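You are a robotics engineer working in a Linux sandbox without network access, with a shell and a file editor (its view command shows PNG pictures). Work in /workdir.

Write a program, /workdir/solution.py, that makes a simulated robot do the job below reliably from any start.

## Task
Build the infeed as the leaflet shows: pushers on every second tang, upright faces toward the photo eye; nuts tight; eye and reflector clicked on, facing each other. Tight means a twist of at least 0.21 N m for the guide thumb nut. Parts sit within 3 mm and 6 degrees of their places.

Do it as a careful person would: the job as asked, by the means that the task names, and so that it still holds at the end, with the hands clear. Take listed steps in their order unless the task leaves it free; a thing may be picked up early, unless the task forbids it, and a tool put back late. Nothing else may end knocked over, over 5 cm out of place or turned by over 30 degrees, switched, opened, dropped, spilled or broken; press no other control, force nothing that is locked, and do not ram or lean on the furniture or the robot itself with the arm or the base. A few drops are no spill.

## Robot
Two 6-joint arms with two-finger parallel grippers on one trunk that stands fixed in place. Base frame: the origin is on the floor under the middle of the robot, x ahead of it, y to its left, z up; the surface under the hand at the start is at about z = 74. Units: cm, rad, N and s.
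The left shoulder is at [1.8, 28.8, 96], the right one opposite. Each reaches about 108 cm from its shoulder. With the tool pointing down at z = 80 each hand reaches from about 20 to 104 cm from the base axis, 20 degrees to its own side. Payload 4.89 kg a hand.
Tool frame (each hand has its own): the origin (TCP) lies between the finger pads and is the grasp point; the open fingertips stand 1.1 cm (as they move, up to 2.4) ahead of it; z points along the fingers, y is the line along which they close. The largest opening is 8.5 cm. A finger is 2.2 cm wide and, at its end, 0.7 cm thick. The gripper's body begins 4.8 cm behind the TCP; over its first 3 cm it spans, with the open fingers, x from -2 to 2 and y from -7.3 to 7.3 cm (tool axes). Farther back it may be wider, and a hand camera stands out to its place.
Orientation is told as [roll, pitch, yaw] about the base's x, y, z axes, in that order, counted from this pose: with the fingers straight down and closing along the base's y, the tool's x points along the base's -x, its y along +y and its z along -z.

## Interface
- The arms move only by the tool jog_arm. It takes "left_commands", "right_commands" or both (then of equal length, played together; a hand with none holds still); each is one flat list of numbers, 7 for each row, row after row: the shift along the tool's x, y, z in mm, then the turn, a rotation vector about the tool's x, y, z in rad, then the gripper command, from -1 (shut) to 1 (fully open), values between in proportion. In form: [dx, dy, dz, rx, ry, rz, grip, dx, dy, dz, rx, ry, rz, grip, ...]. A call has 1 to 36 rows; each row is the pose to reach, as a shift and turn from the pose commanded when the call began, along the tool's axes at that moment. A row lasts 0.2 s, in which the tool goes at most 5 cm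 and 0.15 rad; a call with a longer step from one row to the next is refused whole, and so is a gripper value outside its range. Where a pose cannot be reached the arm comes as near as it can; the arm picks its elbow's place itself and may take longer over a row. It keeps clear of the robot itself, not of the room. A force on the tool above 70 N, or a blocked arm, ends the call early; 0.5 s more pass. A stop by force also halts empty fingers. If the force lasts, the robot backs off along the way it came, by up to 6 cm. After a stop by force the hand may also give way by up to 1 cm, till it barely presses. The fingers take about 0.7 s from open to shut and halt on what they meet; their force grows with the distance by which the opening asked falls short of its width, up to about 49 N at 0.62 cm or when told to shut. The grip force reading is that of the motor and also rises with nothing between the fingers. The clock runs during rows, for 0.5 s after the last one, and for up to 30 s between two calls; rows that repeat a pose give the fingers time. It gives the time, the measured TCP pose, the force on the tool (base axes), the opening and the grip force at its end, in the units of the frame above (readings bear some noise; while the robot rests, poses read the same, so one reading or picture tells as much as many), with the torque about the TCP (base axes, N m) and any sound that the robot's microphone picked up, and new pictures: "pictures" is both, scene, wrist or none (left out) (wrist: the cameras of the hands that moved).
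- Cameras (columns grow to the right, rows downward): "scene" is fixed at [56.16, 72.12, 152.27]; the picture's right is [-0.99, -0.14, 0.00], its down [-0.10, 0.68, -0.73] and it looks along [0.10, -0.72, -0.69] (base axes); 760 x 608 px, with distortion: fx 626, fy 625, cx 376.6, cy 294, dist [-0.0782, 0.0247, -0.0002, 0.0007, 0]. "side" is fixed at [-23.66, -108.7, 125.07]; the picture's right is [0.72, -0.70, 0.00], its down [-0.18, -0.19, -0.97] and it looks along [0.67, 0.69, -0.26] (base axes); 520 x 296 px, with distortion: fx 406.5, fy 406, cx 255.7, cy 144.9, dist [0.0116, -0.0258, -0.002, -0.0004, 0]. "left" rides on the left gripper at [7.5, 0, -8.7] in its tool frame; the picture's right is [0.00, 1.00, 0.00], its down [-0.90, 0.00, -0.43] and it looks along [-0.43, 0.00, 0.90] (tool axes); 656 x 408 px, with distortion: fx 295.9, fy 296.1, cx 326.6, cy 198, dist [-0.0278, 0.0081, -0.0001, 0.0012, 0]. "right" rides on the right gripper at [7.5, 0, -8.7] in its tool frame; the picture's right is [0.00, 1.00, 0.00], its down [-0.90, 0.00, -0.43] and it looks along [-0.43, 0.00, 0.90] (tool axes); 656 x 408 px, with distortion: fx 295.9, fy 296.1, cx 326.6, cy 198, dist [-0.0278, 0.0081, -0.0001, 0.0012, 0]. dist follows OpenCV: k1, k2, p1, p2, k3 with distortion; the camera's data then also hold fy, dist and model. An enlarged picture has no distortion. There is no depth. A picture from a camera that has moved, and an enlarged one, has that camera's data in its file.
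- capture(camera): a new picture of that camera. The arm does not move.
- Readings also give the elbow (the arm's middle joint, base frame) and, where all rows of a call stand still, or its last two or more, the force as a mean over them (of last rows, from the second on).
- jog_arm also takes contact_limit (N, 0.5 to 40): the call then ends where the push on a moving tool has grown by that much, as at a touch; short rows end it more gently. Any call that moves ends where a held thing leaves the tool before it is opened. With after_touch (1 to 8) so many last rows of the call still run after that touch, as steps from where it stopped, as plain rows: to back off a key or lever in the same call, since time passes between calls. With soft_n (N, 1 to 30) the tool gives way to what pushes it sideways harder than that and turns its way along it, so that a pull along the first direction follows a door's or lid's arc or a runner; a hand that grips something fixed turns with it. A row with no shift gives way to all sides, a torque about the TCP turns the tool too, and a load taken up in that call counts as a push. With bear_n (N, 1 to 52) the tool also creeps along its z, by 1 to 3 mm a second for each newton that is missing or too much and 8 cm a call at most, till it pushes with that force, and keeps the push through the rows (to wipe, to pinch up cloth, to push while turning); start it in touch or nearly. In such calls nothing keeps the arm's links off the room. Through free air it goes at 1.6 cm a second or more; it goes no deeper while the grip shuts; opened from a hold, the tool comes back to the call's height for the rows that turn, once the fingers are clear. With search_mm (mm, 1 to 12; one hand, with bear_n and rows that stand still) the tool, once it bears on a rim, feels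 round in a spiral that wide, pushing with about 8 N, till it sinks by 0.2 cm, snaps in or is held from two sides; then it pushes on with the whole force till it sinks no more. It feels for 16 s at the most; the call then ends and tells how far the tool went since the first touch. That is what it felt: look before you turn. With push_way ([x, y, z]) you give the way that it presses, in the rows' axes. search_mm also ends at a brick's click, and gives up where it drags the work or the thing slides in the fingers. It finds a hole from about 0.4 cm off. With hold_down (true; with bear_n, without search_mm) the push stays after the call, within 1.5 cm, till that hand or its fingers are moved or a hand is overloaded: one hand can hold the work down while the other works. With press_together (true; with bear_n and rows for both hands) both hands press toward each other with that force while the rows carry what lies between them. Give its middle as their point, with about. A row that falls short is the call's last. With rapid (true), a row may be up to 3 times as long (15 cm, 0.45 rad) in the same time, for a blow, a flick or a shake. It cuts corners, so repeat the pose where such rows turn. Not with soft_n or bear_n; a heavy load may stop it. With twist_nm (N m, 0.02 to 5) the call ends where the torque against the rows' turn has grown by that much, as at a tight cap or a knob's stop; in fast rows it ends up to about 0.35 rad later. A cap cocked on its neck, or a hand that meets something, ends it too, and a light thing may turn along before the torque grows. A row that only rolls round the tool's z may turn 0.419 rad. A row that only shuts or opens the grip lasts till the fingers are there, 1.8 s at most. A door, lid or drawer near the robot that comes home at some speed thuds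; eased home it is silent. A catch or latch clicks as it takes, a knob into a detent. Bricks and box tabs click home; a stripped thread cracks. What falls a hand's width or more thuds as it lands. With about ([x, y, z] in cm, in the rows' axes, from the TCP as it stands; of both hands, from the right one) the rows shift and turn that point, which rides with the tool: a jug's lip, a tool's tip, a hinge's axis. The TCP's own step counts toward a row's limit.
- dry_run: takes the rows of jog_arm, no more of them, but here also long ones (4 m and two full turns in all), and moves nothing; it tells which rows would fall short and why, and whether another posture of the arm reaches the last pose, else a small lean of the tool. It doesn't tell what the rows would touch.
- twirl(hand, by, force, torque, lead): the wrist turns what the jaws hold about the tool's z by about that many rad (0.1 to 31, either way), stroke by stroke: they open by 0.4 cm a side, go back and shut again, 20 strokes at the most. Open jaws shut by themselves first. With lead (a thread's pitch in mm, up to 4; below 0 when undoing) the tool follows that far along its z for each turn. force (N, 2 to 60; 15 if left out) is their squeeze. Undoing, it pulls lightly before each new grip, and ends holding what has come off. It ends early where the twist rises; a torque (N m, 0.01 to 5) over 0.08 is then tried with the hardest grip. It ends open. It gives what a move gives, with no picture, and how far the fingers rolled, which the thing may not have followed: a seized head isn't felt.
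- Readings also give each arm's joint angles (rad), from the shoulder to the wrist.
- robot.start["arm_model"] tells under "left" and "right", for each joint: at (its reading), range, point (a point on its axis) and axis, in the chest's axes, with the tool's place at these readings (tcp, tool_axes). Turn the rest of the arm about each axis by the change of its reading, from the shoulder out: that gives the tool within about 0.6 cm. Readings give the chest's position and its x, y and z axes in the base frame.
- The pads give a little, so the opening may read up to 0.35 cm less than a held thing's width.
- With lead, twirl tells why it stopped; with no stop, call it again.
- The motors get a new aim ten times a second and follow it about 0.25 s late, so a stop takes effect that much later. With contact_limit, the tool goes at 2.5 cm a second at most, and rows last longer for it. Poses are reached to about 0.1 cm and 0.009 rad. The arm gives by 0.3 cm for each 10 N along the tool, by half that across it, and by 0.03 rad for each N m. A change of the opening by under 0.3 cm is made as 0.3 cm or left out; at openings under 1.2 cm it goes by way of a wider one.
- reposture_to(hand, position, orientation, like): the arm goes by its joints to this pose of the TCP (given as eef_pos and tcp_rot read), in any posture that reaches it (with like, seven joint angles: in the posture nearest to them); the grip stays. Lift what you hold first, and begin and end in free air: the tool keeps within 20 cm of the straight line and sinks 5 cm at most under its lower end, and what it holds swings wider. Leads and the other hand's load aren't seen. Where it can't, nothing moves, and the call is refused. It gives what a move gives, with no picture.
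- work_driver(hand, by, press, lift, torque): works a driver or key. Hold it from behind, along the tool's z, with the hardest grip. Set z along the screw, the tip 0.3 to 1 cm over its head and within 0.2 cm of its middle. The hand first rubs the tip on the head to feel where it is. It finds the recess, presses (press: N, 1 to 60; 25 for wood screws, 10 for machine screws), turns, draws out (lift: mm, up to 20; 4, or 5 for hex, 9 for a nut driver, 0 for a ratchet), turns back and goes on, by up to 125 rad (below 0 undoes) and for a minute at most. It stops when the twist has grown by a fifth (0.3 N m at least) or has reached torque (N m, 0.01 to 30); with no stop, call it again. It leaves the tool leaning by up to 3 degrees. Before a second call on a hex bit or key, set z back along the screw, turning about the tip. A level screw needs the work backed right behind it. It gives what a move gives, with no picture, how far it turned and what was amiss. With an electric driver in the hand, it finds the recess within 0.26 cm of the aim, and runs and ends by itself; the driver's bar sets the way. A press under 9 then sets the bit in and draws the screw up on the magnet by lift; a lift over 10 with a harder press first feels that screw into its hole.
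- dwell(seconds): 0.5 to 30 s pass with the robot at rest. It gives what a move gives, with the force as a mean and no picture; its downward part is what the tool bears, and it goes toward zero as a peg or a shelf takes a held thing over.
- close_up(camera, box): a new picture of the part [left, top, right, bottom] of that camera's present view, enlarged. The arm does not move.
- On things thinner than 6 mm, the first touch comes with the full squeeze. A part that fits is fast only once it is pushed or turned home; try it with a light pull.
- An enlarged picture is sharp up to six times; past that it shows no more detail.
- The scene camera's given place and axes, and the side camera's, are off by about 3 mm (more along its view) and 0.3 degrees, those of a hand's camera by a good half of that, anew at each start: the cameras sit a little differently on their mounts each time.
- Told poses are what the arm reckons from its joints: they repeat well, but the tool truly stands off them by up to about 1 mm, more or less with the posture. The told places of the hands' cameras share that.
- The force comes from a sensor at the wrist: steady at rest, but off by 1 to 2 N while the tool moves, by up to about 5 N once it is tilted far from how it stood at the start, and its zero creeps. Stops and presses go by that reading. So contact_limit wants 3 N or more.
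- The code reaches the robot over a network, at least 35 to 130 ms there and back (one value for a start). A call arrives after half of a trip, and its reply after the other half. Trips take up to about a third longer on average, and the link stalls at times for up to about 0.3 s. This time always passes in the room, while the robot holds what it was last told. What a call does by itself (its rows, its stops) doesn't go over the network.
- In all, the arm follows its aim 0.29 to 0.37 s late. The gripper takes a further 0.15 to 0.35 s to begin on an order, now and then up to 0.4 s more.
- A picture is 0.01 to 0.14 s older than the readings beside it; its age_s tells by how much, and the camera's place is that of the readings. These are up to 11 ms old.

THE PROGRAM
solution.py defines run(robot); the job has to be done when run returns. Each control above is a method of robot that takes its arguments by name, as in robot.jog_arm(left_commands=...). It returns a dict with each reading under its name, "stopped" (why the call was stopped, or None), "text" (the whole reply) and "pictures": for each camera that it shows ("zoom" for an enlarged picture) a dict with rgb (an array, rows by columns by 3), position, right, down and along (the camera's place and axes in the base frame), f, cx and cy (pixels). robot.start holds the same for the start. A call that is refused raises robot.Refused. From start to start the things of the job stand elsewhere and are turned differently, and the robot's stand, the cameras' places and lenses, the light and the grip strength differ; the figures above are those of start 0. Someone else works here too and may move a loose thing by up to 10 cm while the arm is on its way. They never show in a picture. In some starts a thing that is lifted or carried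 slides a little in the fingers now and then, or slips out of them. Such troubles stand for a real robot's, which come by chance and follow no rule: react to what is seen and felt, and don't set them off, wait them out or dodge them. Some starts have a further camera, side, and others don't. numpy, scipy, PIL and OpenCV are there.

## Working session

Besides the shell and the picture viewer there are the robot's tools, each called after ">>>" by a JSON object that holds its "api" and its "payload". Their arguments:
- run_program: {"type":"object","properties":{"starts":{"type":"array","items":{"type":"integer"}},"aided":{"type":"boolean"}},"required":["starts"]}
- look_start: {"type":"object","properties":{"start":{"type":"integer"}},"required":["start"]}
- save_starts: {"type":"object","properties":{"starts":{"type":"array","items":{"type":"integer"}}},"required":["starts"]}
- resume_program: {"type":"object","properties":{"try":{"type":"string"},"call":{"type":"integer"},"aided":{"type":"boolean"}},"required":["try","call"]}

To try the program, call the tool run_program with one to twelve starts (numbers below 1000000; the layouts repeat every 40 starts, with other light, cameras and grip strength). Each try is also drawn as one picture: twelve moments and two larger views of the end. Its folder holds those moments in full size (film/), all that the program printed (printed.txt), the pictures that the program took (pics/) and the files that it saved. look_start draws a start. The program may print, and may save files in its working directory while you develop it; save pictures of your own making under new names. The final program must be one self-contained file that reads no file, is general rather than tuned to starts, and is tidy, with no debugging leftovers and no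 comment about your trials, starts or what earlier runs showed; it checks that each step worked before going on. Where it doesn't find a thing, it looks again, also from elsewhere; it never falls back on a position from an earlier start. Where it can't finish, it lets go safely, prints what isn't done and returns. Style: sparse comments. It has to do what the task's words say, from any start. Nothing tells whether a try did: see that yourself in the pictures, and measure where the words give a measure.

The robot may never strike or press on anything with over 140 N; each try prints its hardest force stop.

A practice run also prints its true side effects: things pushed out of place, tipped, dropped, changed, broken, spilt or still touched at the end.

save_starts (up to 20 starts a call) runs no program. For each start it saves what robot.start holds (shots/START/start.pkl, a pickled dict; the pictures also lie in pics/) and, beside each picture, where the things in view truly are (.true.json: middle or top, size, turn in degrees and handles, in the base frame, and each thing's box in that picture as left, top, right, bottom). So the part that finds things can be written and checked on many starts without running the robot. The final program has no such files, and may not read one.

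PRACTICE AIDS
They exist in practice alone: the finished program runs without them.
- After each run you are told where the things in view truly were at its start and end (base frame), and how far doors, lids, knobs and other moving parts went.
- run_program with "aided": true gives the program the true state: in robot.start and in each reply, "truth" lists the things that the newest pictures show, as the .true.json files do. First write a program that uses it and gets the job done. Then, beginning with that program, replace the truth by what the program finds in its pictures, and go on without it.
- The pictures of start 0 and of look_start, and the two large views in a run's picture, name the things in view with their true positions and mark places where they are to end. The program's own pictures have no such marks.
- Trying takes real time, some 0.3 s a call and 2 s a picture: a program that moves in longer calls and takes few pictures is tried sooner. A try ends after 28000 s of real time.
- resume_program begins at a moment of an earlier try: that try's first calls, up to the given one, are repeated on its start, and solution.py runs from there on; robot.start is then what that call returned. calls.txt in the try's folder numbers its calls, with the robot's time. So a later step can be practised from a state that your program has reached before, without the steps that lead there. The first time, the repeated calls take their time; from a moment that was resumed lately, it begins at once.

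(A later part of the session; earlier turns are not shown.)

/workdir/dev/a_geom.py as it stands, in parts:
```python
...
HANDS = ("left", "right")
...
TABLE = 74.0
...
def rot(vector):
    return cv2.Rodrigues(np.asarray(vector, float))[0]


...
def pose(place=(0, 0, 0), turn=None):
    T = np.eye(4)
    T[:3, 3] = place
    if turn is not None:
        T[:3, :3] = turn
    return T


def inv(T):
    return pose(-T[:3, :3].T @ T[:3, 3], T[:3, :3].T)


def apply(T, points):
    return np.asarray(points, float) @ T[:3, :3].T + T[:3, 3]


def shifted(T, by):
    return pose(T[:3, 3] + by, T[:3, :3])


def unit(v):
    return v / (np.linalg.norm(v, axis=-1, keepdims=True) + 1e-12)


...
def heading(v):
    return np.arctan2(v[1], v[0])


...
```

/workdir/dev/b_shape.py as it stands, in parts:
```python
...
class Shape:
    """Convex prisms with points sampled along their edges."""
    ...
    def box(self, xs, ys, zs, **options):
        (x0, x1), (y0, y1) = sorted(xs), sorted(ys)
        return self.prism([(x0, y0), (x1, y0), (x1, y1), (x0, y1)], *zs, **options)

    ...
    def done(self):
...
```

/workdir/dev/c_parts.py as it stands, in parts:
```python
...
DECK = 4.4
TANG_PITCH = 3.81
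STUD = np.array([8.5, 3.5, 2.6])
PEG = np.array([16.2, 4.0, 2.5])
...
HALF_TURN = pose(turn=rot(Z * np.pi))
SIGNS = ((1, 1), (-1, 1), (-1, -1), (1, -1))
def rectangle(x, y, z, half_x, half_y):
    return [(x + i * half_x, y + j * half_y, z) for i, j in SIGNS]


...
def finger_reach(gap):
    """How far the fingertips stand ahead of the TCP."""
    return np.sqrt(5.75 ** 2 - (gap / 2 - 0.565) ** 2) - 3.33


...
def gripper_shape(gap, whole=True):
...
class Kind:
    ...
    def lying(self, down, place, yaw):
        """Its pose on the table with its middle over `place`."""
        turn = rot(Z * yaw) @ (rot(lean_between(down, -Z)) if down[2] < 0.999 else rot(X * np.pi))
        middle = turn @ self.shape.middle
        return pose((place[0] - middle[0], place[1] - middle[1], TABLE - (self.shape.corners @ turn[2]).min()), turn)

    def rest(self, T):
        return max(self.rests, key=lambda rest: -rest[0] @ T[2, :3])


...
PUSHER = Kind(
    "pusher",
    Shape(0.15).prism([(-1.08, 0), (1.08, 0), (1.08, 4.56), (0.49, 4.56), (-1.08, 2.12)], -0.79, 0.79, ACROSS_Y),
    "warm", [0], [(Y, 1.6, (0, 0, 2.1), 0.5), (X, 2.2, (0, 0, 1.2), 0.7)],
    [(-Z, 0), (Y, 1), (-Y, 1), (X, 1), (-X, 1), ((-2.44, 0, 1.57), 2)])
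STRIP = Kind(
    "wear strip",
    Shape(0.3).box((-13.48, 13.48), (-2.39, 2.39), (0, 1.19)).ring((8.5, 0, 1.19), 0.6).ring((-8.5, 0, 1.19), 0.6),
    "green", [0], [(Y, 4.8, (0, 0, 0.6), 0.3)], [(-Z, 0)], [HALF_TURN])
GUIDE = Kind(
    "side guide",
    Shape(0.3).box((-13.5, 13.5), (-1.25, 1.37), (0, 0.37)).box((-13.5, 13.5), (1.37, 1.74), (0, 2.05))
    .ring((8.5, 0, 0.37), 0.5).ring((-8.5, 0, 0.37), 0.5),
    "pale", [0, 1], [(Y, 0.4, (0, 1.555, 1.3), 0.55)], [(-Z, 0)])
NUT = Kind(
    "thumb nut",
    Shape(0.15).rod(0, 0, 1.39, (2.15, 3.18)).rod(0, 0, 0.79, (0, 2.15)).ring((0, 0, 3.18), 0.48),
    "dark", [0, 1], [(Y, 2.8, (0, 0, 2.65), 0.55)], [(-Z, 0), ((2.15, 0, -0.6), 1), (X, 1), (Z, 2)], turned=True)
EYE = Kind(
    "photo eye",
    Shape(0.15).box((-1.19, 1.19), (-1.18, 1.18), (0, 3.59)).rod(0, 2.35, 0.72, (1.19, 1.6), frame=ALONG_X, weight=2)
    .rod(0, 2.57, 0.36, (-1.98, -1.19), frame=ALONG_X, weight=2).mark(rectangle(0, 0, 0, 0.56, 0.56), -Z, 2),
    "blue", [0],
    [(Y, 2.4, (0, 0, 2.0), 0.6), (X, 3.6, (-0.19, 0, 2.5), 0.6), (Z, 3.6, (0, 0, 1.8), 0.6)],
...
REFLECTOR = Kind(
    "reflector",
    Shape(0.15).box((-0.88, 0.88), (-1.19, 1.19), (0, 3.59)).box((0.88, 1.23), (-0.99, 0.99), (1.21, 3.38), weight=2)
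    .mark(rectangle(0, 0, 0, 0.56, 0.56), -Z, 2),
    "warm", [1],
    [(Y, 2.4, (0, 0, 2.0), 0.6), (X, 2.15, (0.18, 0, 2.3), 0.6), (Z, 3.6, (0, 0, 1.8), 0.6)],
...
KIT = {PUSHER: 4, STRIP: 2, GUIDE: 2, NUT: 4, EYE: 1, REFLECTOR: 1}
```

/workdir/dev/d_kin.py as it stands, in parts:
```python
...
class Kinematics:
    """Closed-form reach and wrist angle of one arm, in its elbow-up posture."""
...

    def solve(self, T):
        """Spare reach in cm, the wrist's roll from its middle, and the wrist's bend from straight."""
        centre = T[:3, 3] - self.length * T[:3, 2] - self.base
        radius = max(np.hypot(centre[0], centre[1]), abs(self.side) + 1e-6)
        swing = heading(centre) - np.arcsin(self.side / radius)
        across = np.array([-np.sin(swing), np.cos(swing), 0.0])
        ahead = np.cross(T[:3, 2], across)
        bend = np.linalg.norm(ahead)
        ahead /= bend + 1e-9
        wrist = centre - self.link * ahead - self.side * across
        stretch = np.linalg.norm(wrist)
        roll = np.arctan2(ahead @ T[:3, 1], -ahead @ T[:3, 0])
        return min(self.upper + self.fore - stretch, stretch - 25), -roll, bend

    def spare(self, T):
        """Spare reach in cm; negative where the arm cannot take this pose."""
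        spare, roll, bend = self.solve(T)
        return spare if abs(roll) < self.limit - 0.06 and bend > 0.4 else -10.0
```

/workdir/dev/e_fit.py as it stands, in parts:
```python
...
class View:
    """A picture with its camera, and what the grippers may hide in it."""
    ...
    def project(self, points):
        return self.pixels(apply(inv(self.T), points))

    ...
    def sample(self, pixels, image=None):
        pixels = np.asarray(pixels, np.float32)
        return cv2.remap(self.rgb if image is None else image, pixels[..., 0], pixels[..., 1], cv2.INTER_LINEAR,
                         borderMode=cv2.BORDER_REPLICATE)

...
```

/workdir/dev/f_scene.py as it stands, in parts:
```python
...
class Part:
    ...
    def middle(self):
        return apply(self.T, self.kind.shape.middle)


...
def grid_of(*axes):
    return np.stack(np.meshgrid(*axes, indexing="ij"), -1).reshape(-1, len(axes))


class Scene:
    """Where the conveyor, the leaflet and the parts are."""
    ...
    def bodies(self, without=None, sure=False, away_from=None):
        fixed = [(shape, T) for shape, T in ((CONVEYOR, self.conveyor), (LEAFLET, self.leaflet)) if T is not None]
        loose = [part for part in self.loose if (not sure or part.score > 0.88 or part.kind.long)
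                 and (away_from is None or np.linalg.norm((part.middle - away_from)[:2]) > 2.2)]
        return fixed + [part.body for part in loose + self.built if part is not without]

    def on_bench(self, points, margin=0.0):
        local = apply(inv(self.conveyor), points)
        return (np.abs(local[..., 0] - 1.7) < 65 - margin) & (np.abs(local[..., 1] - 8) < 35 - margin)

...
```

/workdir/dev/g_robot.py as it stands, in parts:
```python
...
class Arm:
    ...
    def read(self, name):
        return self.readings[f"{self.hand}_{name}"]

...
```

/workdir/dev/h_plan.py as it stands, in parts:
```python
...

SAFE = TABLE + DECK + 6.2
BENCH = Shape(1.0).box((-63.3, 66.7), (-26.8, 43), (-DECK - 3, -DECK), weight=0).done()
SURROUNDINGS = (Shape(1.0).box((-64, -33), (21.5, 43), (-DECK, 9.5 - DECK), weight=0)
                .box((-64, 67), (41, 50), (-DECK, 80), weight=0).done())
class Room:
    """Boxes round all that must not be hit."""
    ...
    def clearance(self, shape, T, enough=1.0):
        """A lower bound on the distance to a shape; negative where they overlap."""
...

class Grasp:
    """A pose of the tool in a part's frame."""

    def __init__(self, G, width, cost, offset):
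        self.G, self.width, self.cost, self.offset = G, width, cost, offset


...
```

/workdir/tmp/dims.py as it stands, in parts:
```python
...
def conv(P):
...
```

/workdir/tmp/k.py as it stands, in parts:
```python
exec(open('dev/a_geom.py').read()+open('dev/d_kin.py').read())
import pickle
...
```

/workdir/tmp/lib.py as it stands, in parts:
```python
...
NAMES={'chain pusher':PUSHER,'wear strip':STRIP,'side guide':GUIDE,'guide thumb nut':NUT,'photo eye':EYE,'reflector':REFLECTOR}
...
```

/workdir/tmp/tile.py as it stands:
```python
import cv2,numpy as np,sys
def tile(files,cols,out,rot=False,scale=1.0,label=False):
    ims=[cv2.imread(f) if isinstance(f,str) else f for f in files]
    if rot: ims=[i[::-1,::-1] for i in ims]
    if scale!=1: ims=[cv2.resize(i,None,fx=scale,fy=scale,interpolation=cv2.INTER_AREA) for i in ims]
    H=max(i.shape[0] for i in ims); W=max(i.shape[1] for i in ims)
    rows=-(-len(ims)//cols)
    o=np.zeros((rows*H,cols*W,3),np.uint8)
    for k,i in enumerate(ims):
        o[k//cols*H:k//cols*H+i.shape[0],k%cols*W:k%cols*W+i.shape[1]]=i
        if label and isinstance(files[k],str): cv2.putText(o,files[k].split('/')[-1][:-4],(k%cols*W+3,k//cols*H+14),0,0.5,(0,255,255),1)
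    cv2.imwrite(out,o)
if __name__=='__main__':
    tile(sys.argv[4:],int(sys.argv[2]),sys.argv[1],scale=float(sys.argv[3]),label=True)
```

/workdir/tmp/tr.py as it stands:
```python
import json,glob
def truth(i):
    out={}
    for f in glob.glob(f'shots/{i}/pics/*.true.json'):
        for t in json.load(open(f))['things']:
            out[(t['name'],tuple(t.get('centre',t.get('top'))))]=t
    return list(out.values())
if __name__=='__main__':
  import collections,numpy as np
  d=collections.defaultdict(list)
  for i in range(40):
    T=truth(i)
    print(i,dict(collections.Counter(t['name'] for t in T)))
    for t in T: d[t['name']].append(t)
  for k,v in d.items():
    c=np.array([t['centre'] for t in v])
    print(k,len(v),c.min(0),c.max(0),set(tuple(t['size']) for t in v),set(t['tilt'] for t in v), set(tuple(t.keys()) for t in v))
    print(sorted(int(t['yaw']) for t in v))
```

```bash
cd /workdir && python - <<'E'
s=open('dev/d_kin.py').read()
a=s.index("    def solve(")
s=s[:a]+'''    def solve(self, T):
        """For one pose or a stack: spare reach in cm, the wrist's roll from its middle, and its bend from straight."""
        x, y, z, place = np.moveaxis(T[..., :3, :], -1, 0)
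        centre = place - self.length * z - self.base
        radius = np.maximum(np.linalg.norm(centre[..., :2], axis=-1), abs(self.side) + 1e-6)
        swing = np.arctan2(centre[..., 1], centre[..., 0]) - np.arcsin(self.side / radius)
        across = np.stack([-np.sin(swing), np.cos(swing), 0 * swing], -1)
        ahead = np.cross(z, across)
        stretch = np.linalg.norm(centre - self.link * unit(ahead) - self.side * across, axis=-1)
        roll = np.arctan2(np.sum(ahead * y, -1), -np.sum(ahead * x, -1))
        return np.minimum(self.upper + self.fore - stretch, stretch - 25), -roll, np.linalg.norm(ahead, axis=-1)

    def spare(self, T):
        """Spare reach in cm; negative where the arm cannot take the pose."""
        spare, roll, bend = self.solve(T)
        return np.where((np.abs(roll) < self.limit - 0.15) & (bend > 0.4), spare, -10.0)


'''
open('dev/d_kin.py','w').write(s)

s=open('dev/h_plan.py').read()
a=s.index("class Grasp:")
s=s[:a]+'''class Grasps:
    """All poses of the tool, in a part's frame, that hold that sort of part."""

    def __init__(self, kind):
        own, found = Room([(kind.shape, np.eye(4))]), []
        turns = np.radians([0, 4, -4, 8, -8, 14, -14, 22, -22, 30, -30, 38, -38, *np.arange(45, 316, 7.5)])
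        offsets = [0, 0.9, -0.9, 4, -4, 7, -7, 10, -10, 12, -12] if kind.long else [0]
        spins = np.arange(12) * np.pi / 12 if kind.turned else [0]
        for rank, (closing, width, point, depth) in enumerate(kind.grips):
            for turn, offset, less in itertools.product(turns[:13 if kind.long else None], offsets, (0, 0.3, 0.6)):
                along = rot(closing * turn) @ (-Z if abs(closing[2]) < 0.5 else X)
                G = pose(point + offset * X + along * (depth - less - finger_reach(width)),
                         np.column_stack([np.cross(closing, along), closing, along]))
                shallow = less > 2 * abs(np.sin(turn)) + 0.35 * (not kind.long)
                if not shallow and own.clearance(gripper_shape(round(width + 0.3, 1)), G) > 0.05:
                    cost = 0.8 * rank + 1.5 * less + 0.25 * abs(offset)
                    found += [(pose(turn=rot(Z * spin)) @ G @ flip, width, cost, abs(offset) < 1)
                              for spin in spins for flip in (np.eye(4), HALF_TURN)]
        self.frames, self.widths, self.costs, self.central = map(np.array, zip(*found))


GRASPS = {kind: Grasps(kind) for kind in KIT}


def backed(T, by):
    return shifted(T, -by * T[:3, 2])


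class Stop:
    """A pose of a part at which an arm takes or leaves it, with the cost of each grasp there."""

    def __init__(self, planner, T, final=False, slides=(np.zeros(3),)):
        self.planner, self.T, self.final, self.slides, self.tried = planner, T, final, slides, {}
        kind, grasps = planner.kind, planner.grasps
        self.tools = T @ grasps.frames
        if final and kind is STRIP:
            self.tools[:, 2, 3] += 1.25
        lean = np.arccos(np.clip(-self.tools[:, 2, 2], -1, 1))
        usable = (np.abs(self.tools[:, 2, 1]) < 0.1) & (lean < (1.0 if not final else 0.15 if kind.turned else 0.4))
        usable &= grasps.central | (not final)
        self.costs = np.full((len(planner.arms), len(lean)), np.inf)
        for costs, arm in zip(self.costs, planner.arms):
            spare = np.minimum(*(arm.kin.spare(pose(up * Z) @ self.tools[usable]) for up in (0, 3)))
            costs[usable] = np.where(spare > 0.4, (6 if final else 2) * lean[usable] + 0.3 * np.maximum(2.5 - spare, 0),
                                     np.inf)

    def access(self, i):
        """The extra cost, the opening and the level slide with which grasp i gets in and out here, if it does."""
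        if i not in self.tried:
            self.tried[i] = self.find_access(self.tools[i], self.planner.grasps.widths[i])
        return self.tried[i]

    def find_access(self, tool, width):
        things, closed = self.planner.things, gripper_shape(round(width, 1))
        if self.planner.bench.clearance(closed, tool) < 0.12 or things.clearance(closed, tool) < 0.2:
            return None
        choices = []
        for extra in (1.6, 1.0, 0.6):
            room = min(things.clearance(gripper_shape(round(width + extra, 1)), backed(tool, by))
                       for by in (0, 1, 2.5, 5, 8))
            choices.append((min(room, extra / 2), width + extra))
            if room >= extra / 2:
                break
        margin, opening = max(choices)
        for slide in self.slides if margin > 0.08 else ():
            if all(things.clearance(closed, shifted(tool, slide + up * Z)) > 0.1 for up in (0.3, 1.5, 3, 6)):
                return 3 * max(0.6 - margin, 0) + 0.3 * np.linalg.norm(slide), opening, slide
        return None


class Move:
    """One arm carrying one part from one stop to another."""

    def __init__(self, planner, arm, i, pick, place, cost):
        self.arm, self.part, self.width, self.cost = arm, planner.part, planner.grasps.widths[i], cost
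        self.grasp, self.target, self.final = planner.grasps.frames[i], place.T, place.final
        self.place = place.tools[i]
        _, self.opening, self.slide = pick.access(i)
        _, self.release, _ = place.access(i)


class Planner:
    """Finds the cheapest way to bring a part to one of its places, by way of the bench if need be."""

    def __init__(self, scene, arms, part, goals):
        self.scene, self.arms, self.part, self.kind = scene, arms, part, part.kind
        self.grasps = GRASPS[self.kind]
        self.things = Room(scene.bodies(part) + [(SURROUNDINGS, scene.conveyor)])
        self.bench = Room([(BENCH, scene.conveyor)])
        self.pick = Stop(self, part.T, slides=self.slides(part.T))
        twins = [pose(turn=rot(Z * k * np.pi / 2)) for k in range(4)] if self.kind.turned else self.kind.twins
        self.goals = [Stop(self, goal @ twin, True) for goal in goals for twin in twins]

    def slides(self, T):
        """Level shifts after which a part lying at T can be lifted."""
        def room(way, up):
            return self.things.clearance(self.kind.shape, shifted(T, way + up * Z))

        start = min(room(0, 0.3), 0.15) - 0.02
        ways = [np.zeros(3)] + [rot(Z * k * np.pi / 4)[0] * length for length in (0.6, 1.2, 2, 3) for k in range(8)]
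        free = (way for way in ways if all(room(way * t, 0.3) > start for t in (0.3, 0.6))
                and all(room(way, up) > 0.1 for up in np.arange(0.3, 7, 0.8)))
        return list(itertools.islice(free, 4)) or ways[:1]

    def cheapest(self, pick, places, bound=np.inf):
        least = np.array([self.grasps.costs + pick.costs + place.costs for place in places])
        best = None
        for index in np.argsort(least, axis=None)[:np.sum(least < bound)]:
            p, a, i = np.unravel_index(index, least.shape)
            if least[p, a, i] >= bound:
                break
            if pick.access(i) and places[p].access(i):
                cost = least[p, a, i] + pick.access(i)[0] + places[p].access(i)[0]
                if cost < bound:
                    best, bound = Move(self, self.arms[a], i, pick, places[p], cost), cost
        return best

    def direct(self):
        return self.cheapest(self.pick, self.goals)

    def spots(self):
        """Places on the bench to set the part down, the roomiest and nearest first."""
        places = apply(self.scene.conveyor, grid_of(np.arange(-45, 46, 3.0), np.arange(-22, 15, 3.0), [-DECK]))
        post = Shape(1.0).box((-1, 1), (-1, 1), (0.1, 4), weight=0).done()
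        room = np.array([self.things.clearance(post, pose(place), 8.0) for place in places])
        reach = np.array([[np.linalg.norm((place - arm.kin.base)[:2]) for arm in self.arms] for place in places])
        costs = 0.15 * (8 - room) + 0.1 * np.maximum(reach.max(1) - 86, 0) + 0.01 * np.abs(places[:, 1] - self.part.T[1, 3])
        return [(costs[k], places[k]) for k in np.argsort(costs) if room[k] > 2]

    def staged(self, turns_left):
        """A move to the bench that leaves the part so many quarter turns from upright; if 0, ready to be built in."""
        best, bound, since = None, np.inf, 0
        downs = [down for down, turns in self.kind.rests if turns == turns_left]
        for extra, spot in self.spots():
            for down, yaw in itertools.product(downs, np.arange(12) * np.pi / 6):
                T = self.kind.lying(down, spot, yaw)
                room = self.things.clearance(self.kind.shape, T, 2.5)
                if room < 1 or not self.scene.on_bench(apply(T, self.kind.shape.corners), 1.0).all():
                    continue
                between = Stop(self, T)
                cost = extra + 0.5 * (2.5 - room)
                first = self.cheapest(self.pick, [between], bound - cost)
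                second = first and not turns_left and self.cheapest(between, self.goals, bound - cost - first.cost)
                if second or first and turns_left:
                    first.cost += cost + (second.cost if second else 2)
                    best, bound = first, first.cost
            since += best is not None
            if since > 12:
                break
        if best:
            best.cost += STAGING_COST
        return best

    def best(self):
        move = self.direct()
        if move and move.cost < STAGING_COST or not np.isfinite(self.pick.costs).any():
            return move
        moves = [move, self.staged(0)]
        if not any(moves) and self.kind.rest(self.part.T)[1] > 1:
            moves.append(self.staged(1))
        return min(filter(None, moves), key=lambda move: move.cost, default=None)


def places_for(kind, conveyor):
    if kind is PUSHER:
        local = [pose((k * TANG_PITCH, 0, -0.22)) for k in (-3, -1, 1, 3)]
    elif kind in (STRIP, GUIDE):
        local = [side @ pose((0, -STUD[1], 1.19 * (kind is GUIDE))) for side in (HALF_TURN, np.eye(4))]
    elif kind is NUT:
        local = [pose((i * STUD[0], j * STUD[1], 1.56)) for i, j in SIGNS]
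    else:
        side = 1 if kind is EYE else -1
        local = [pose((PEG[0], side * PEG[1], 1.26), rot(-side * Z * np.pi / 2))]
    return [conveyor @ T for T in local]


'''
s=s.replace("SAFE = TABLE + DECK + 6.2\n","SAFE = TABLE + DECK + 6.2\nSTAGING_COST = 3.0\n")
open('dev/h_plan.py','w').write(s)
s=open('dev/f_scene.py').read()
s=s.replace("(np.abs(local[..., 1] - 8) < 35 - margin)","(np.abs(local[..., 1] - 8.2) < 35 - margin)")
open('dev/f_scene.py','w').write(s)
E
cat > tmp/plan.py <<'E'
exec(open('/workdir/tmp/lib.py').read())
from tr import truth
CONV=pickle.load(open('tmp/conv.pkl','rb'))
class A:
    def __init__(s,start,h): s.hand=h; s.kin=Kinematics(start,h)
def true_scene(i):
    sc=Scene(); x,y,_=CONV[i]
    sc.conveyor=pose([round((x-74)/5)*5+74,round((y-0.5-1.7)/5)*5+1.68,78.4],rot(-Z*np.pi/2))
    for t in truth(i):
        if t['name']=='leaflet': sc.leaflet=pose([*t['centre'][:2],74],rot(Z*np.radians(t['yaw'])))
        k=NAMES.get(t['name'])
        if not k: continue
        down=k.rests[0][0]; T=k.lying(down,t['centre'],0); yaw=np.radians(t['yaw'])
        if k is EYE: yaw+=-np.pi/2-heading(T[:,0])
        if k is REFLECTOR: yaw-=heading(T[:,1])
        sc.loose.append(Part(k,k.lying(down,t['centre'],yaw),1.0))
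    return sc
if __name__=='__main__':
  for i in map(int,sys.argv[1:]):
    start=pickle.load(open(f'shots/{i}/start.pkl','rb')); arms=[A(start,h) for h in HANDS]
    sc=true_scene(i); t0=time.time(); out=[]
    for kind in KIT:
        goals=places_for(kind,sc.conveyor)
        for n in range(12):
            if not goals: break
            pls=[Planner(sc,arms,p,goals) for p in sc.loose if p.kind is kind]
            ms=[m for m in (p.direct() for p in pls) if m and m.cost<STAGING_COST] or list(filter(None,(p.best() for p in pls)))
            if not ms:
                out.append(f'\n   FAIL {kind.name} {[p.part.middle[:2].round(1) for p in pls]} picks {[np.isfinite(p.pick.costs).sum() for p in pls]} goals {[np.isfinite(g.costs).sum() for g in pls[0].goals]}\n')
                for p in pls: sc.loose.remove(p.part)
                sc.built+=[Part(kind,g,1) for g in goals]
                break
            m=min(ms,key=lambda m:m.cost); lean=lambda T:int(round(np.degrees(np.arccos(min(-T[2,2],1)))))
            lp,lq=lean(m.part.T@m.grasp),lean(m.place)
            out.append(f"{kind.name.split()[-1][0]}{m.arm.hand[0].upper()}{'' if m.final else '~'}"+(f'({lp},{lq})' if lp or lq else '')+(f'o{m.opening-m.width:.1f}' if m.opening-m.width<1.5 else '')+('s' if m.slide.any() else '')+(f'x{abs(apply(m.grasp,[0,0,2])[0]):.0f}' if kind.long and abs(apply(m.grasp,[0,0,2])[0])>1.5 else '')+(f'w{m.width}' if kind is PUSHER and m.width>2 else ''))
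            m.part.T=m.target
            if m.final:
                sc.loose.remove(m.part); sc.built.append(m.part); goals=[g for g in goals if np.linalg.norm(g[:3,3]-m.target[:3,3])>1]
    print(i,sc.conveyor[:2,3],f'{time.time()-t0:.0f}s',' '.join(out),flush=True)
E
export OMP_NUM_THREADS=1; (python tmp/plan.py $(seq 0 19) > tmp/o1 2>&1 &  python tmp/plan.py $(seq 20 39) >tmp/o2 2>&1; wait); cat tmp/o1 tmp/o2
```

```text
0 [74.   -3.32] 3s pL pL pR pR sL sL gR gRs nR nR nR nL eR~(52,38) eR rR~(37,52) rL
1 [79.    1.68] 3s pL pL pL pR sL sL gR gR~x7 gL nL nR nR nL eR~(52,38) eR rR~(37,52) rR
2 [84.    6.68] 2s pL pL pL pR sL sL~x10 sL gL gR nR nL nL nR(4,4)s eR~(52,38) eR rR~(37,52) rR
3 [74.    6.68] 3s pR pL pL pL sL sR~x10 sL gR gRo0.6 nR nL nL nL eR~(52,38) eL rR~(37,52) rL
4 [74.   -3.32] 3s pL pL pL pR(4,4)o0.6 sL sR~x10 sL gR gRo1.0 nR nR nL nLs eR~(52,38) eR rR~(37,52) rL
5 [79.   -8.32] 8s pR pR pL pRo1.0 sR sL gR gR nR nL nL nR 
   FAIL photo eye [array([ 75.6, -28.9])] picks [np.int64(198)] goals [np.int64(72)]
 
   FAIL reflector [array([ 89.5, -28.6])] picks [np.int64(141)] goals [np.int64(84)]

6 [74.   16.68] 3s pL pR pLo1.0s pLo0.6 sL sL gR gL nL nR nL nL eR~(45,45) eL rL~(37,52) rL
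7 [79.    1.68] 4s pL pL pL pR(4,4) sL sR~x10 sL gL gR nR nL nRs nRs eR~(52,38) eR 
   FAIL reflector [array([ 97., -39.])] picks [np.int64(89)] goals [np.int64(132)]

8 [74.    6.68] 4s pL pR pL pR(22,22)o0.6w2.2 sL sLo1.0 gL gR nR nL nL nL eR~(52,38) eL rR~(37,52) rL
9 [79.    1.68] 5s pL pL pR pR sL sR~(8,8)sx4 sL gR gR nL nR nR nL eR~(52,38) eR 
   FAIL reflector [array([ 91.3, -21. ])] picks [np.int64(132)] goals [np.int64(132)]

10 [84.    1.68] 3s pL pL pRo1.0 pL(14,14)o0.6 sL sL gR gR nL nL nR nR~(22,22) nR eR~(52,38) eR rR~(37,52) rR
11 [79.    6.68] 3s pL pL pL pL sL sL gR gR~x10 gL nL nL nL nL eR~(52,38) eR rR~(37,52) rL
12 [84.   11.68] 4s pL pL pL pR(8,8)o0.6 sL sL gL gR(8,8) nL nLs nL~(22,22) nL nR~(22,22) nL eR~(52,38) eR rL~(37,52) rL
13 [74.    6.68] 3s pL pL pR pL sL sL gR gR nR nL nL nR eR~(52,38) eL rR~(37,52) rL
14 [74.   -3.32] 5s pR pL pL pL(22,22) sL sL gR gR nL nR nR nLs 
   FAIL photo eye [array([ 93.3, -28.9])] picks [np.int64(108)] goals [np.int64(96)]
 rR~(37,52) rL
15 [74.   -3.32] 4s pL pL pL pR~(30,30)o0.6 pL sL sL gR gR nR nL nR nRo1.0 eR~(52,38) eR rR~(37,52) rL
16 [79.    1.68] 4s pL pL pL pR sL sL gR 
   FAIL side guide [array([101.8, -33.2])] picks [np.int64(0)] goals [np.int64(144)]
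 nR nR nR nR(4,4) 
   FAIL photo eye [array([ 85.8, -47. ])] picks [np.int64(156)] goals [np.int64(87)]
 rR~(37,52) rR
17 [79.    6.68] 5s pL pL pLo1.0 
   FAIL pusher [array([86.9, 11.5])] picks [np.int64(142)] goals [np.int64(138)]
 sL sL gR gRo0.6 nL nL nL nL~(22,22)s nL eR~(52,38) eR rL~(37,52) rL
18 [79.   16.68] 5s pL pR pL pR~(14,14) pL sL sL gR(4,4) gL(14,14) nL nL nL nL eR~(52,38) eL 
   FAIL reflector [array([86.5, -4.6])] picks [np.int64(139)] goals [np.int64(192)]

19 [79.   11.68] 5s pL pL pL pL sL sL~x7 sL gR(22,22) gR~x4 gL nL nL nL nL 
   FAIL photo eye [array([ 79.3, -27.9])] picks [np.int64(146)] goals [np.int64(136)]
 rL~(37,52) rL
20 [74.   16.68] 3s pL pL pL pL sL sLo0.6 gL gR nL nR nL nL eR~(52,38) eL rR~(37,52) rL
21 [74.   11.68] 3s pL pR pL pLo0.6 sL sL gL gL nR nL nL nR eR~(52,38) eL rR~(37,52) rR
22 [74.   11.68] 3s pL pL pR pLo0.6 sL sL gR gLo1.0 nR nL nR nLs eR~(52,38) eL rR~(37,52) rL
23 [84.   11.68] 5s pL pL pLo1.0 pLw2.2 sL sL gR(8,8) gL(8,8)o1.0 nL nL nL nR(8,8) eR~(45,45) eR 
   FAIL reflector [array([66.9,  1.8])] picks [np.int64(335)] goals [np.int64(162)]

24 [74.   -3.32] 5s pL pL pL pL sL sR gL gR nR nR nL nR eR~(52,38) eR 
   FAIL reflector [array([ 91.7, -43.5])] picks [np.int64(132)] goals [np.int64(132)]

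25 [89.    1.68] 15s pR pL pL pR(8,8) sL 
   FAIL wear strip [array([79.3, 44.2])] picks [np.int64(612)] goals [np.int64(6), np.int64(6)]
 gR(4,4) gR(22,22) nR nL nL(4,4)s 
   FAIL thumb nut [array([96.8,  5.6])] picks [np.int64(332)] goals [np.int64(33), np.int64(33), np.int64(33), np.int64(33)]
 eR~(52,38) eR(4,4) 
   FAIL reflector [array([75.4, -4.6])] picks [np.int64(268)] goals [np.int64(75)]

26 [79.   16.68] 3s pL pL pLo0.6 pL sL sL gL gR(4,4) nL nL nL nR eR~(52,38) eL rR~(37,52) rL
27 [79.   21.68] 5s pL pL pLo1.0 
   FAIL pusher [array([79.8,  1.9])] picks [np.int64(225)] goals [np.int64(117)]
 sL sLs gL gR~ gL nL nR nL(8,8) nL(8,8) 
   FAIL photo eye [array([100. , -13.6])] picks [np.int64(30)] goals [np.int64(136)]
 rR~(37,52) rL
28 [84.   -3.32] 5s pL pL pR pR sL sL(8,8) gR gR~x4 gL nR nL nR nR~o1.0 nL eR~(52,38) eR 
   FAIL reflector [array([ 89.4, -50.6])] picks [np.int64(124)] goals [np.int64(84)]

29 [74.   -3.32] 3s pL pR pL pL sL sL~x7 sL gR gRo0.6 nR nR nL nR eR~(52,38) eR rR~(37,52) rL
30 [74.   -3.32] 4s pR pL pLo0.6 pR(22,22)o0.6 sL sL gR gL nR nL nL nR eR~(37,52) eR rR~(37,52) rL
31 [84.    1.68] 7s pL pL pR pL(4,4) sL sLo1.0 gR gRo1.0 nL nR nL nR 
   FAIL photo eye [array([ 95.8, -41.6])] picks [np.int64(96)] goals [np.int64(66)]
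 
   FAIL reflector [array([ 75. , -17.4])] picks [np.int64(248)] goals [np.int64(102)]

32 [79.   11.68] 5s pL pL pL pLo1.0 sL sL~x7 sL gR gR(4,4) nL nL nL nL eR~(37,52) eR 
   FAIL reflector [array([70. ,  7.6])] picks [np.int64(264)] goals [np.int64(186)]

33 [84.   -3.32] 5s pL pL pR pR sL sL(14,14)o1.0 gR gR nR nR nR nR(8,8) eR~(52,38) eR 
   FAIL reflector [array([ 94.1, -52.2])] picks [np.int64(106)] goals [np.int64(84)]

34 [74.   11.68] 2s pL pL pL pR sL sL~x7 sL gL gL nR nL nL nLs eR~(52,38) eL rR~(37,52) rL
35 [74.    6.68] 5s pL pL pL pL sL sL~x7 sL gL gR nR nL nR nL eR~(37,52) eL 
   FAIL reflector [array([ 98.3, -13.7])] picks [np.int64(76)] goals [np.int64(185)]

36 [74.   16.68] 5s pL pR pL pLo1.0 sL sL~x7 sL gL gL nL nR nL nL 
   FAIL photo eye [array([ 89.6, -20.3])] picks [np.int64(123)] goals [np.int64(180)]
 rR~(37,52) rL
37 [79.   -8.32] 3s pL pL pR pR sL sR~sx7 sR gR gR nR nL nR nR eR~(52,38) eR rR~(37,52) rR
38 [79.   16.68] 4s pL pL pLo1.0 pL~o0.6w2.2 pL sL sLo1.0 gL gR(4,4) nR nL nL nL eR~(52,38) eL rR~(37,52) rL
39 [74.   16.68] 6s pL pL pL pL sL sL gR gL nL nL nL nL eR~(52,38) eL 
   FAIL reflector [array([65.2,  6.9])] picks [np.int64(335)] goals [np.int64(192)]
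```

```bash
cd /workdir && cat > tmp/d3.py <<'E'
exec(open('/workdir/tmp/plan.py').read().split("if __name__")[0])
for i in (19,29,35):
    start=pickle.load(open(f'shots/{i}/start.pkl','rb')); arms=[A(start,h) for h in HANDS]
    sc=true_scene(i); sc.built=[Part(PUSHER,g,1) for g in places_for(PUSHER,sc.conveyor)]; sc.loose=[p for p in sc.loose if p.kind is not PUSHER]
    for p in sc.loose:
        if p.kind is STRIP:
            pl=Planner(sc,arms,p,places_for(STRIP,sc.conveyor)); m=pl.direct()
            print(i,p.middle,np.degrees(heading(p.T[:,0])).round(),m and m.cost,pl.pick.costs[:,:2],pl.pick.access(0),pl.pick.access(1),[(g.costs[0,:2],g.access(0) and 1) for g in pl.goals], pl.grasps.frames[0][:3,3])
E
python tmp/d3.py
```

```text
19 [77.7  31.9  74.59] -4.0 None [[ 0. inf]
 [inf inf]] None None [(array([0., 0.]), 1), (array([0., 0.]), 1), (array([0., 0.]), 1), (array([0., 0.]), 1)] [0.   0.   2.42]
19 [82.4  53.2  74.59] -67.0 0.0 [[ 0.  0.]
 [inf inf]] (np.float64(0.0), np.float64(6.4), array([0., 0., 0.])) (np.float64(0.0), np.float64(6.4), array([0., 0., 0.])) [(array([0., 0.]), 1), (array([0., 0.]), 1), (array([0., 0.]), 1), (array([0., 0.]), 1)] [0.   0.   2.42]
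29 [76.8  14.6  74.59] -10.0 None [[0.    inf]
 [0.25 0.25]] None None [(array([0., 0.]), 1), (array([0., 0.]), 1), (array([0., 0.]), 1), (array([0., 0.]), 1)] [0.   0.   2.42]
29 [68.5  31.6  74.59] 22.0 0.0 [[ 0.  0.]
 [inf inf]] (np.float64(0.0), np.float64(6.4), array([0., 0., 0.])) (np.float64(0.0), np.float64(6.4), array([0., 0., 0.])) [(array([0., 0.]), 1), (array([0., 0.]), 1), (array([0., 0.]), 1), (array([0., 0.]), 1)] [0.   0.   2.42]
35 [75.6  25.1  74.59] 10.0 None [[ 0. inf]
 [inf inf]] None None [(array([0., 0.]), 1), (array([0., 0.]), 1), (array([0., 0.]), 1), (array([0., 0.]), 1)] [0.   0.   2.42]
35 [77.   44.7  74.59] 142.0 2.9802322387695312e-08 [[ 0.  0.]
 [inf inf]] (np.float64(0.0), np.float64(6.4), array([0., 0., 0.])) (np.float64(0.0), np.float64(6.4), array([0., 0., 0.])) [(array([0., 0.]), 1), (array([0., 0.]), 1), (array([0., 0.]), 1), (array([0., 0.]), 1)] [0.   0.   2.42]
```

```bash
cd /workdir && cat > tmp/g2.py <<'E'
exec(open('/workdir/tmp/lib.py').read())
d=pickle.load(open('runs/006_start0/data.pkl','rb'))
ims=[]
for k in (0,1,2):
    p=d[f'grip{k}']; v=View(p,pose([0.24,-0.056,-0.186])); T=p['tools']['left']; gap=round(min(p['gaps']['left'],8.5),1)
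    side=np.sign(apply(inv(T),v.T[:3,3])[0])
    ys,zs=np.arange(-9,9,0.03),np.arange(-12,4,0.03)
    g=grid_of(zs,ys,[side*1.1])[:,::-1]
    im=v.sample(v.project(apply(T,g)).reshape(len(zs),len(ys),2))[:,:,::-1]
    im=(255*(im/255)**0.5).astype(np.uint8).copy()
    sh=gripper_shape(gap,False)
    for f,h in sh.boxes:
        c=f[:3,3]; cv2.rectangle(im,(int((c[1]-h[1]+9)/.03),int((c[2]-h[2]+12)/.03)),(int((c[1]+h[1]+9)/.03),int((c[2]+h[2]+12)/.03)),(0,255,255),1)
    ims.append(im)
tile(ims,3,'tmp/a.png')
E
python tmp/g2.py
```

```text
(no output)
```

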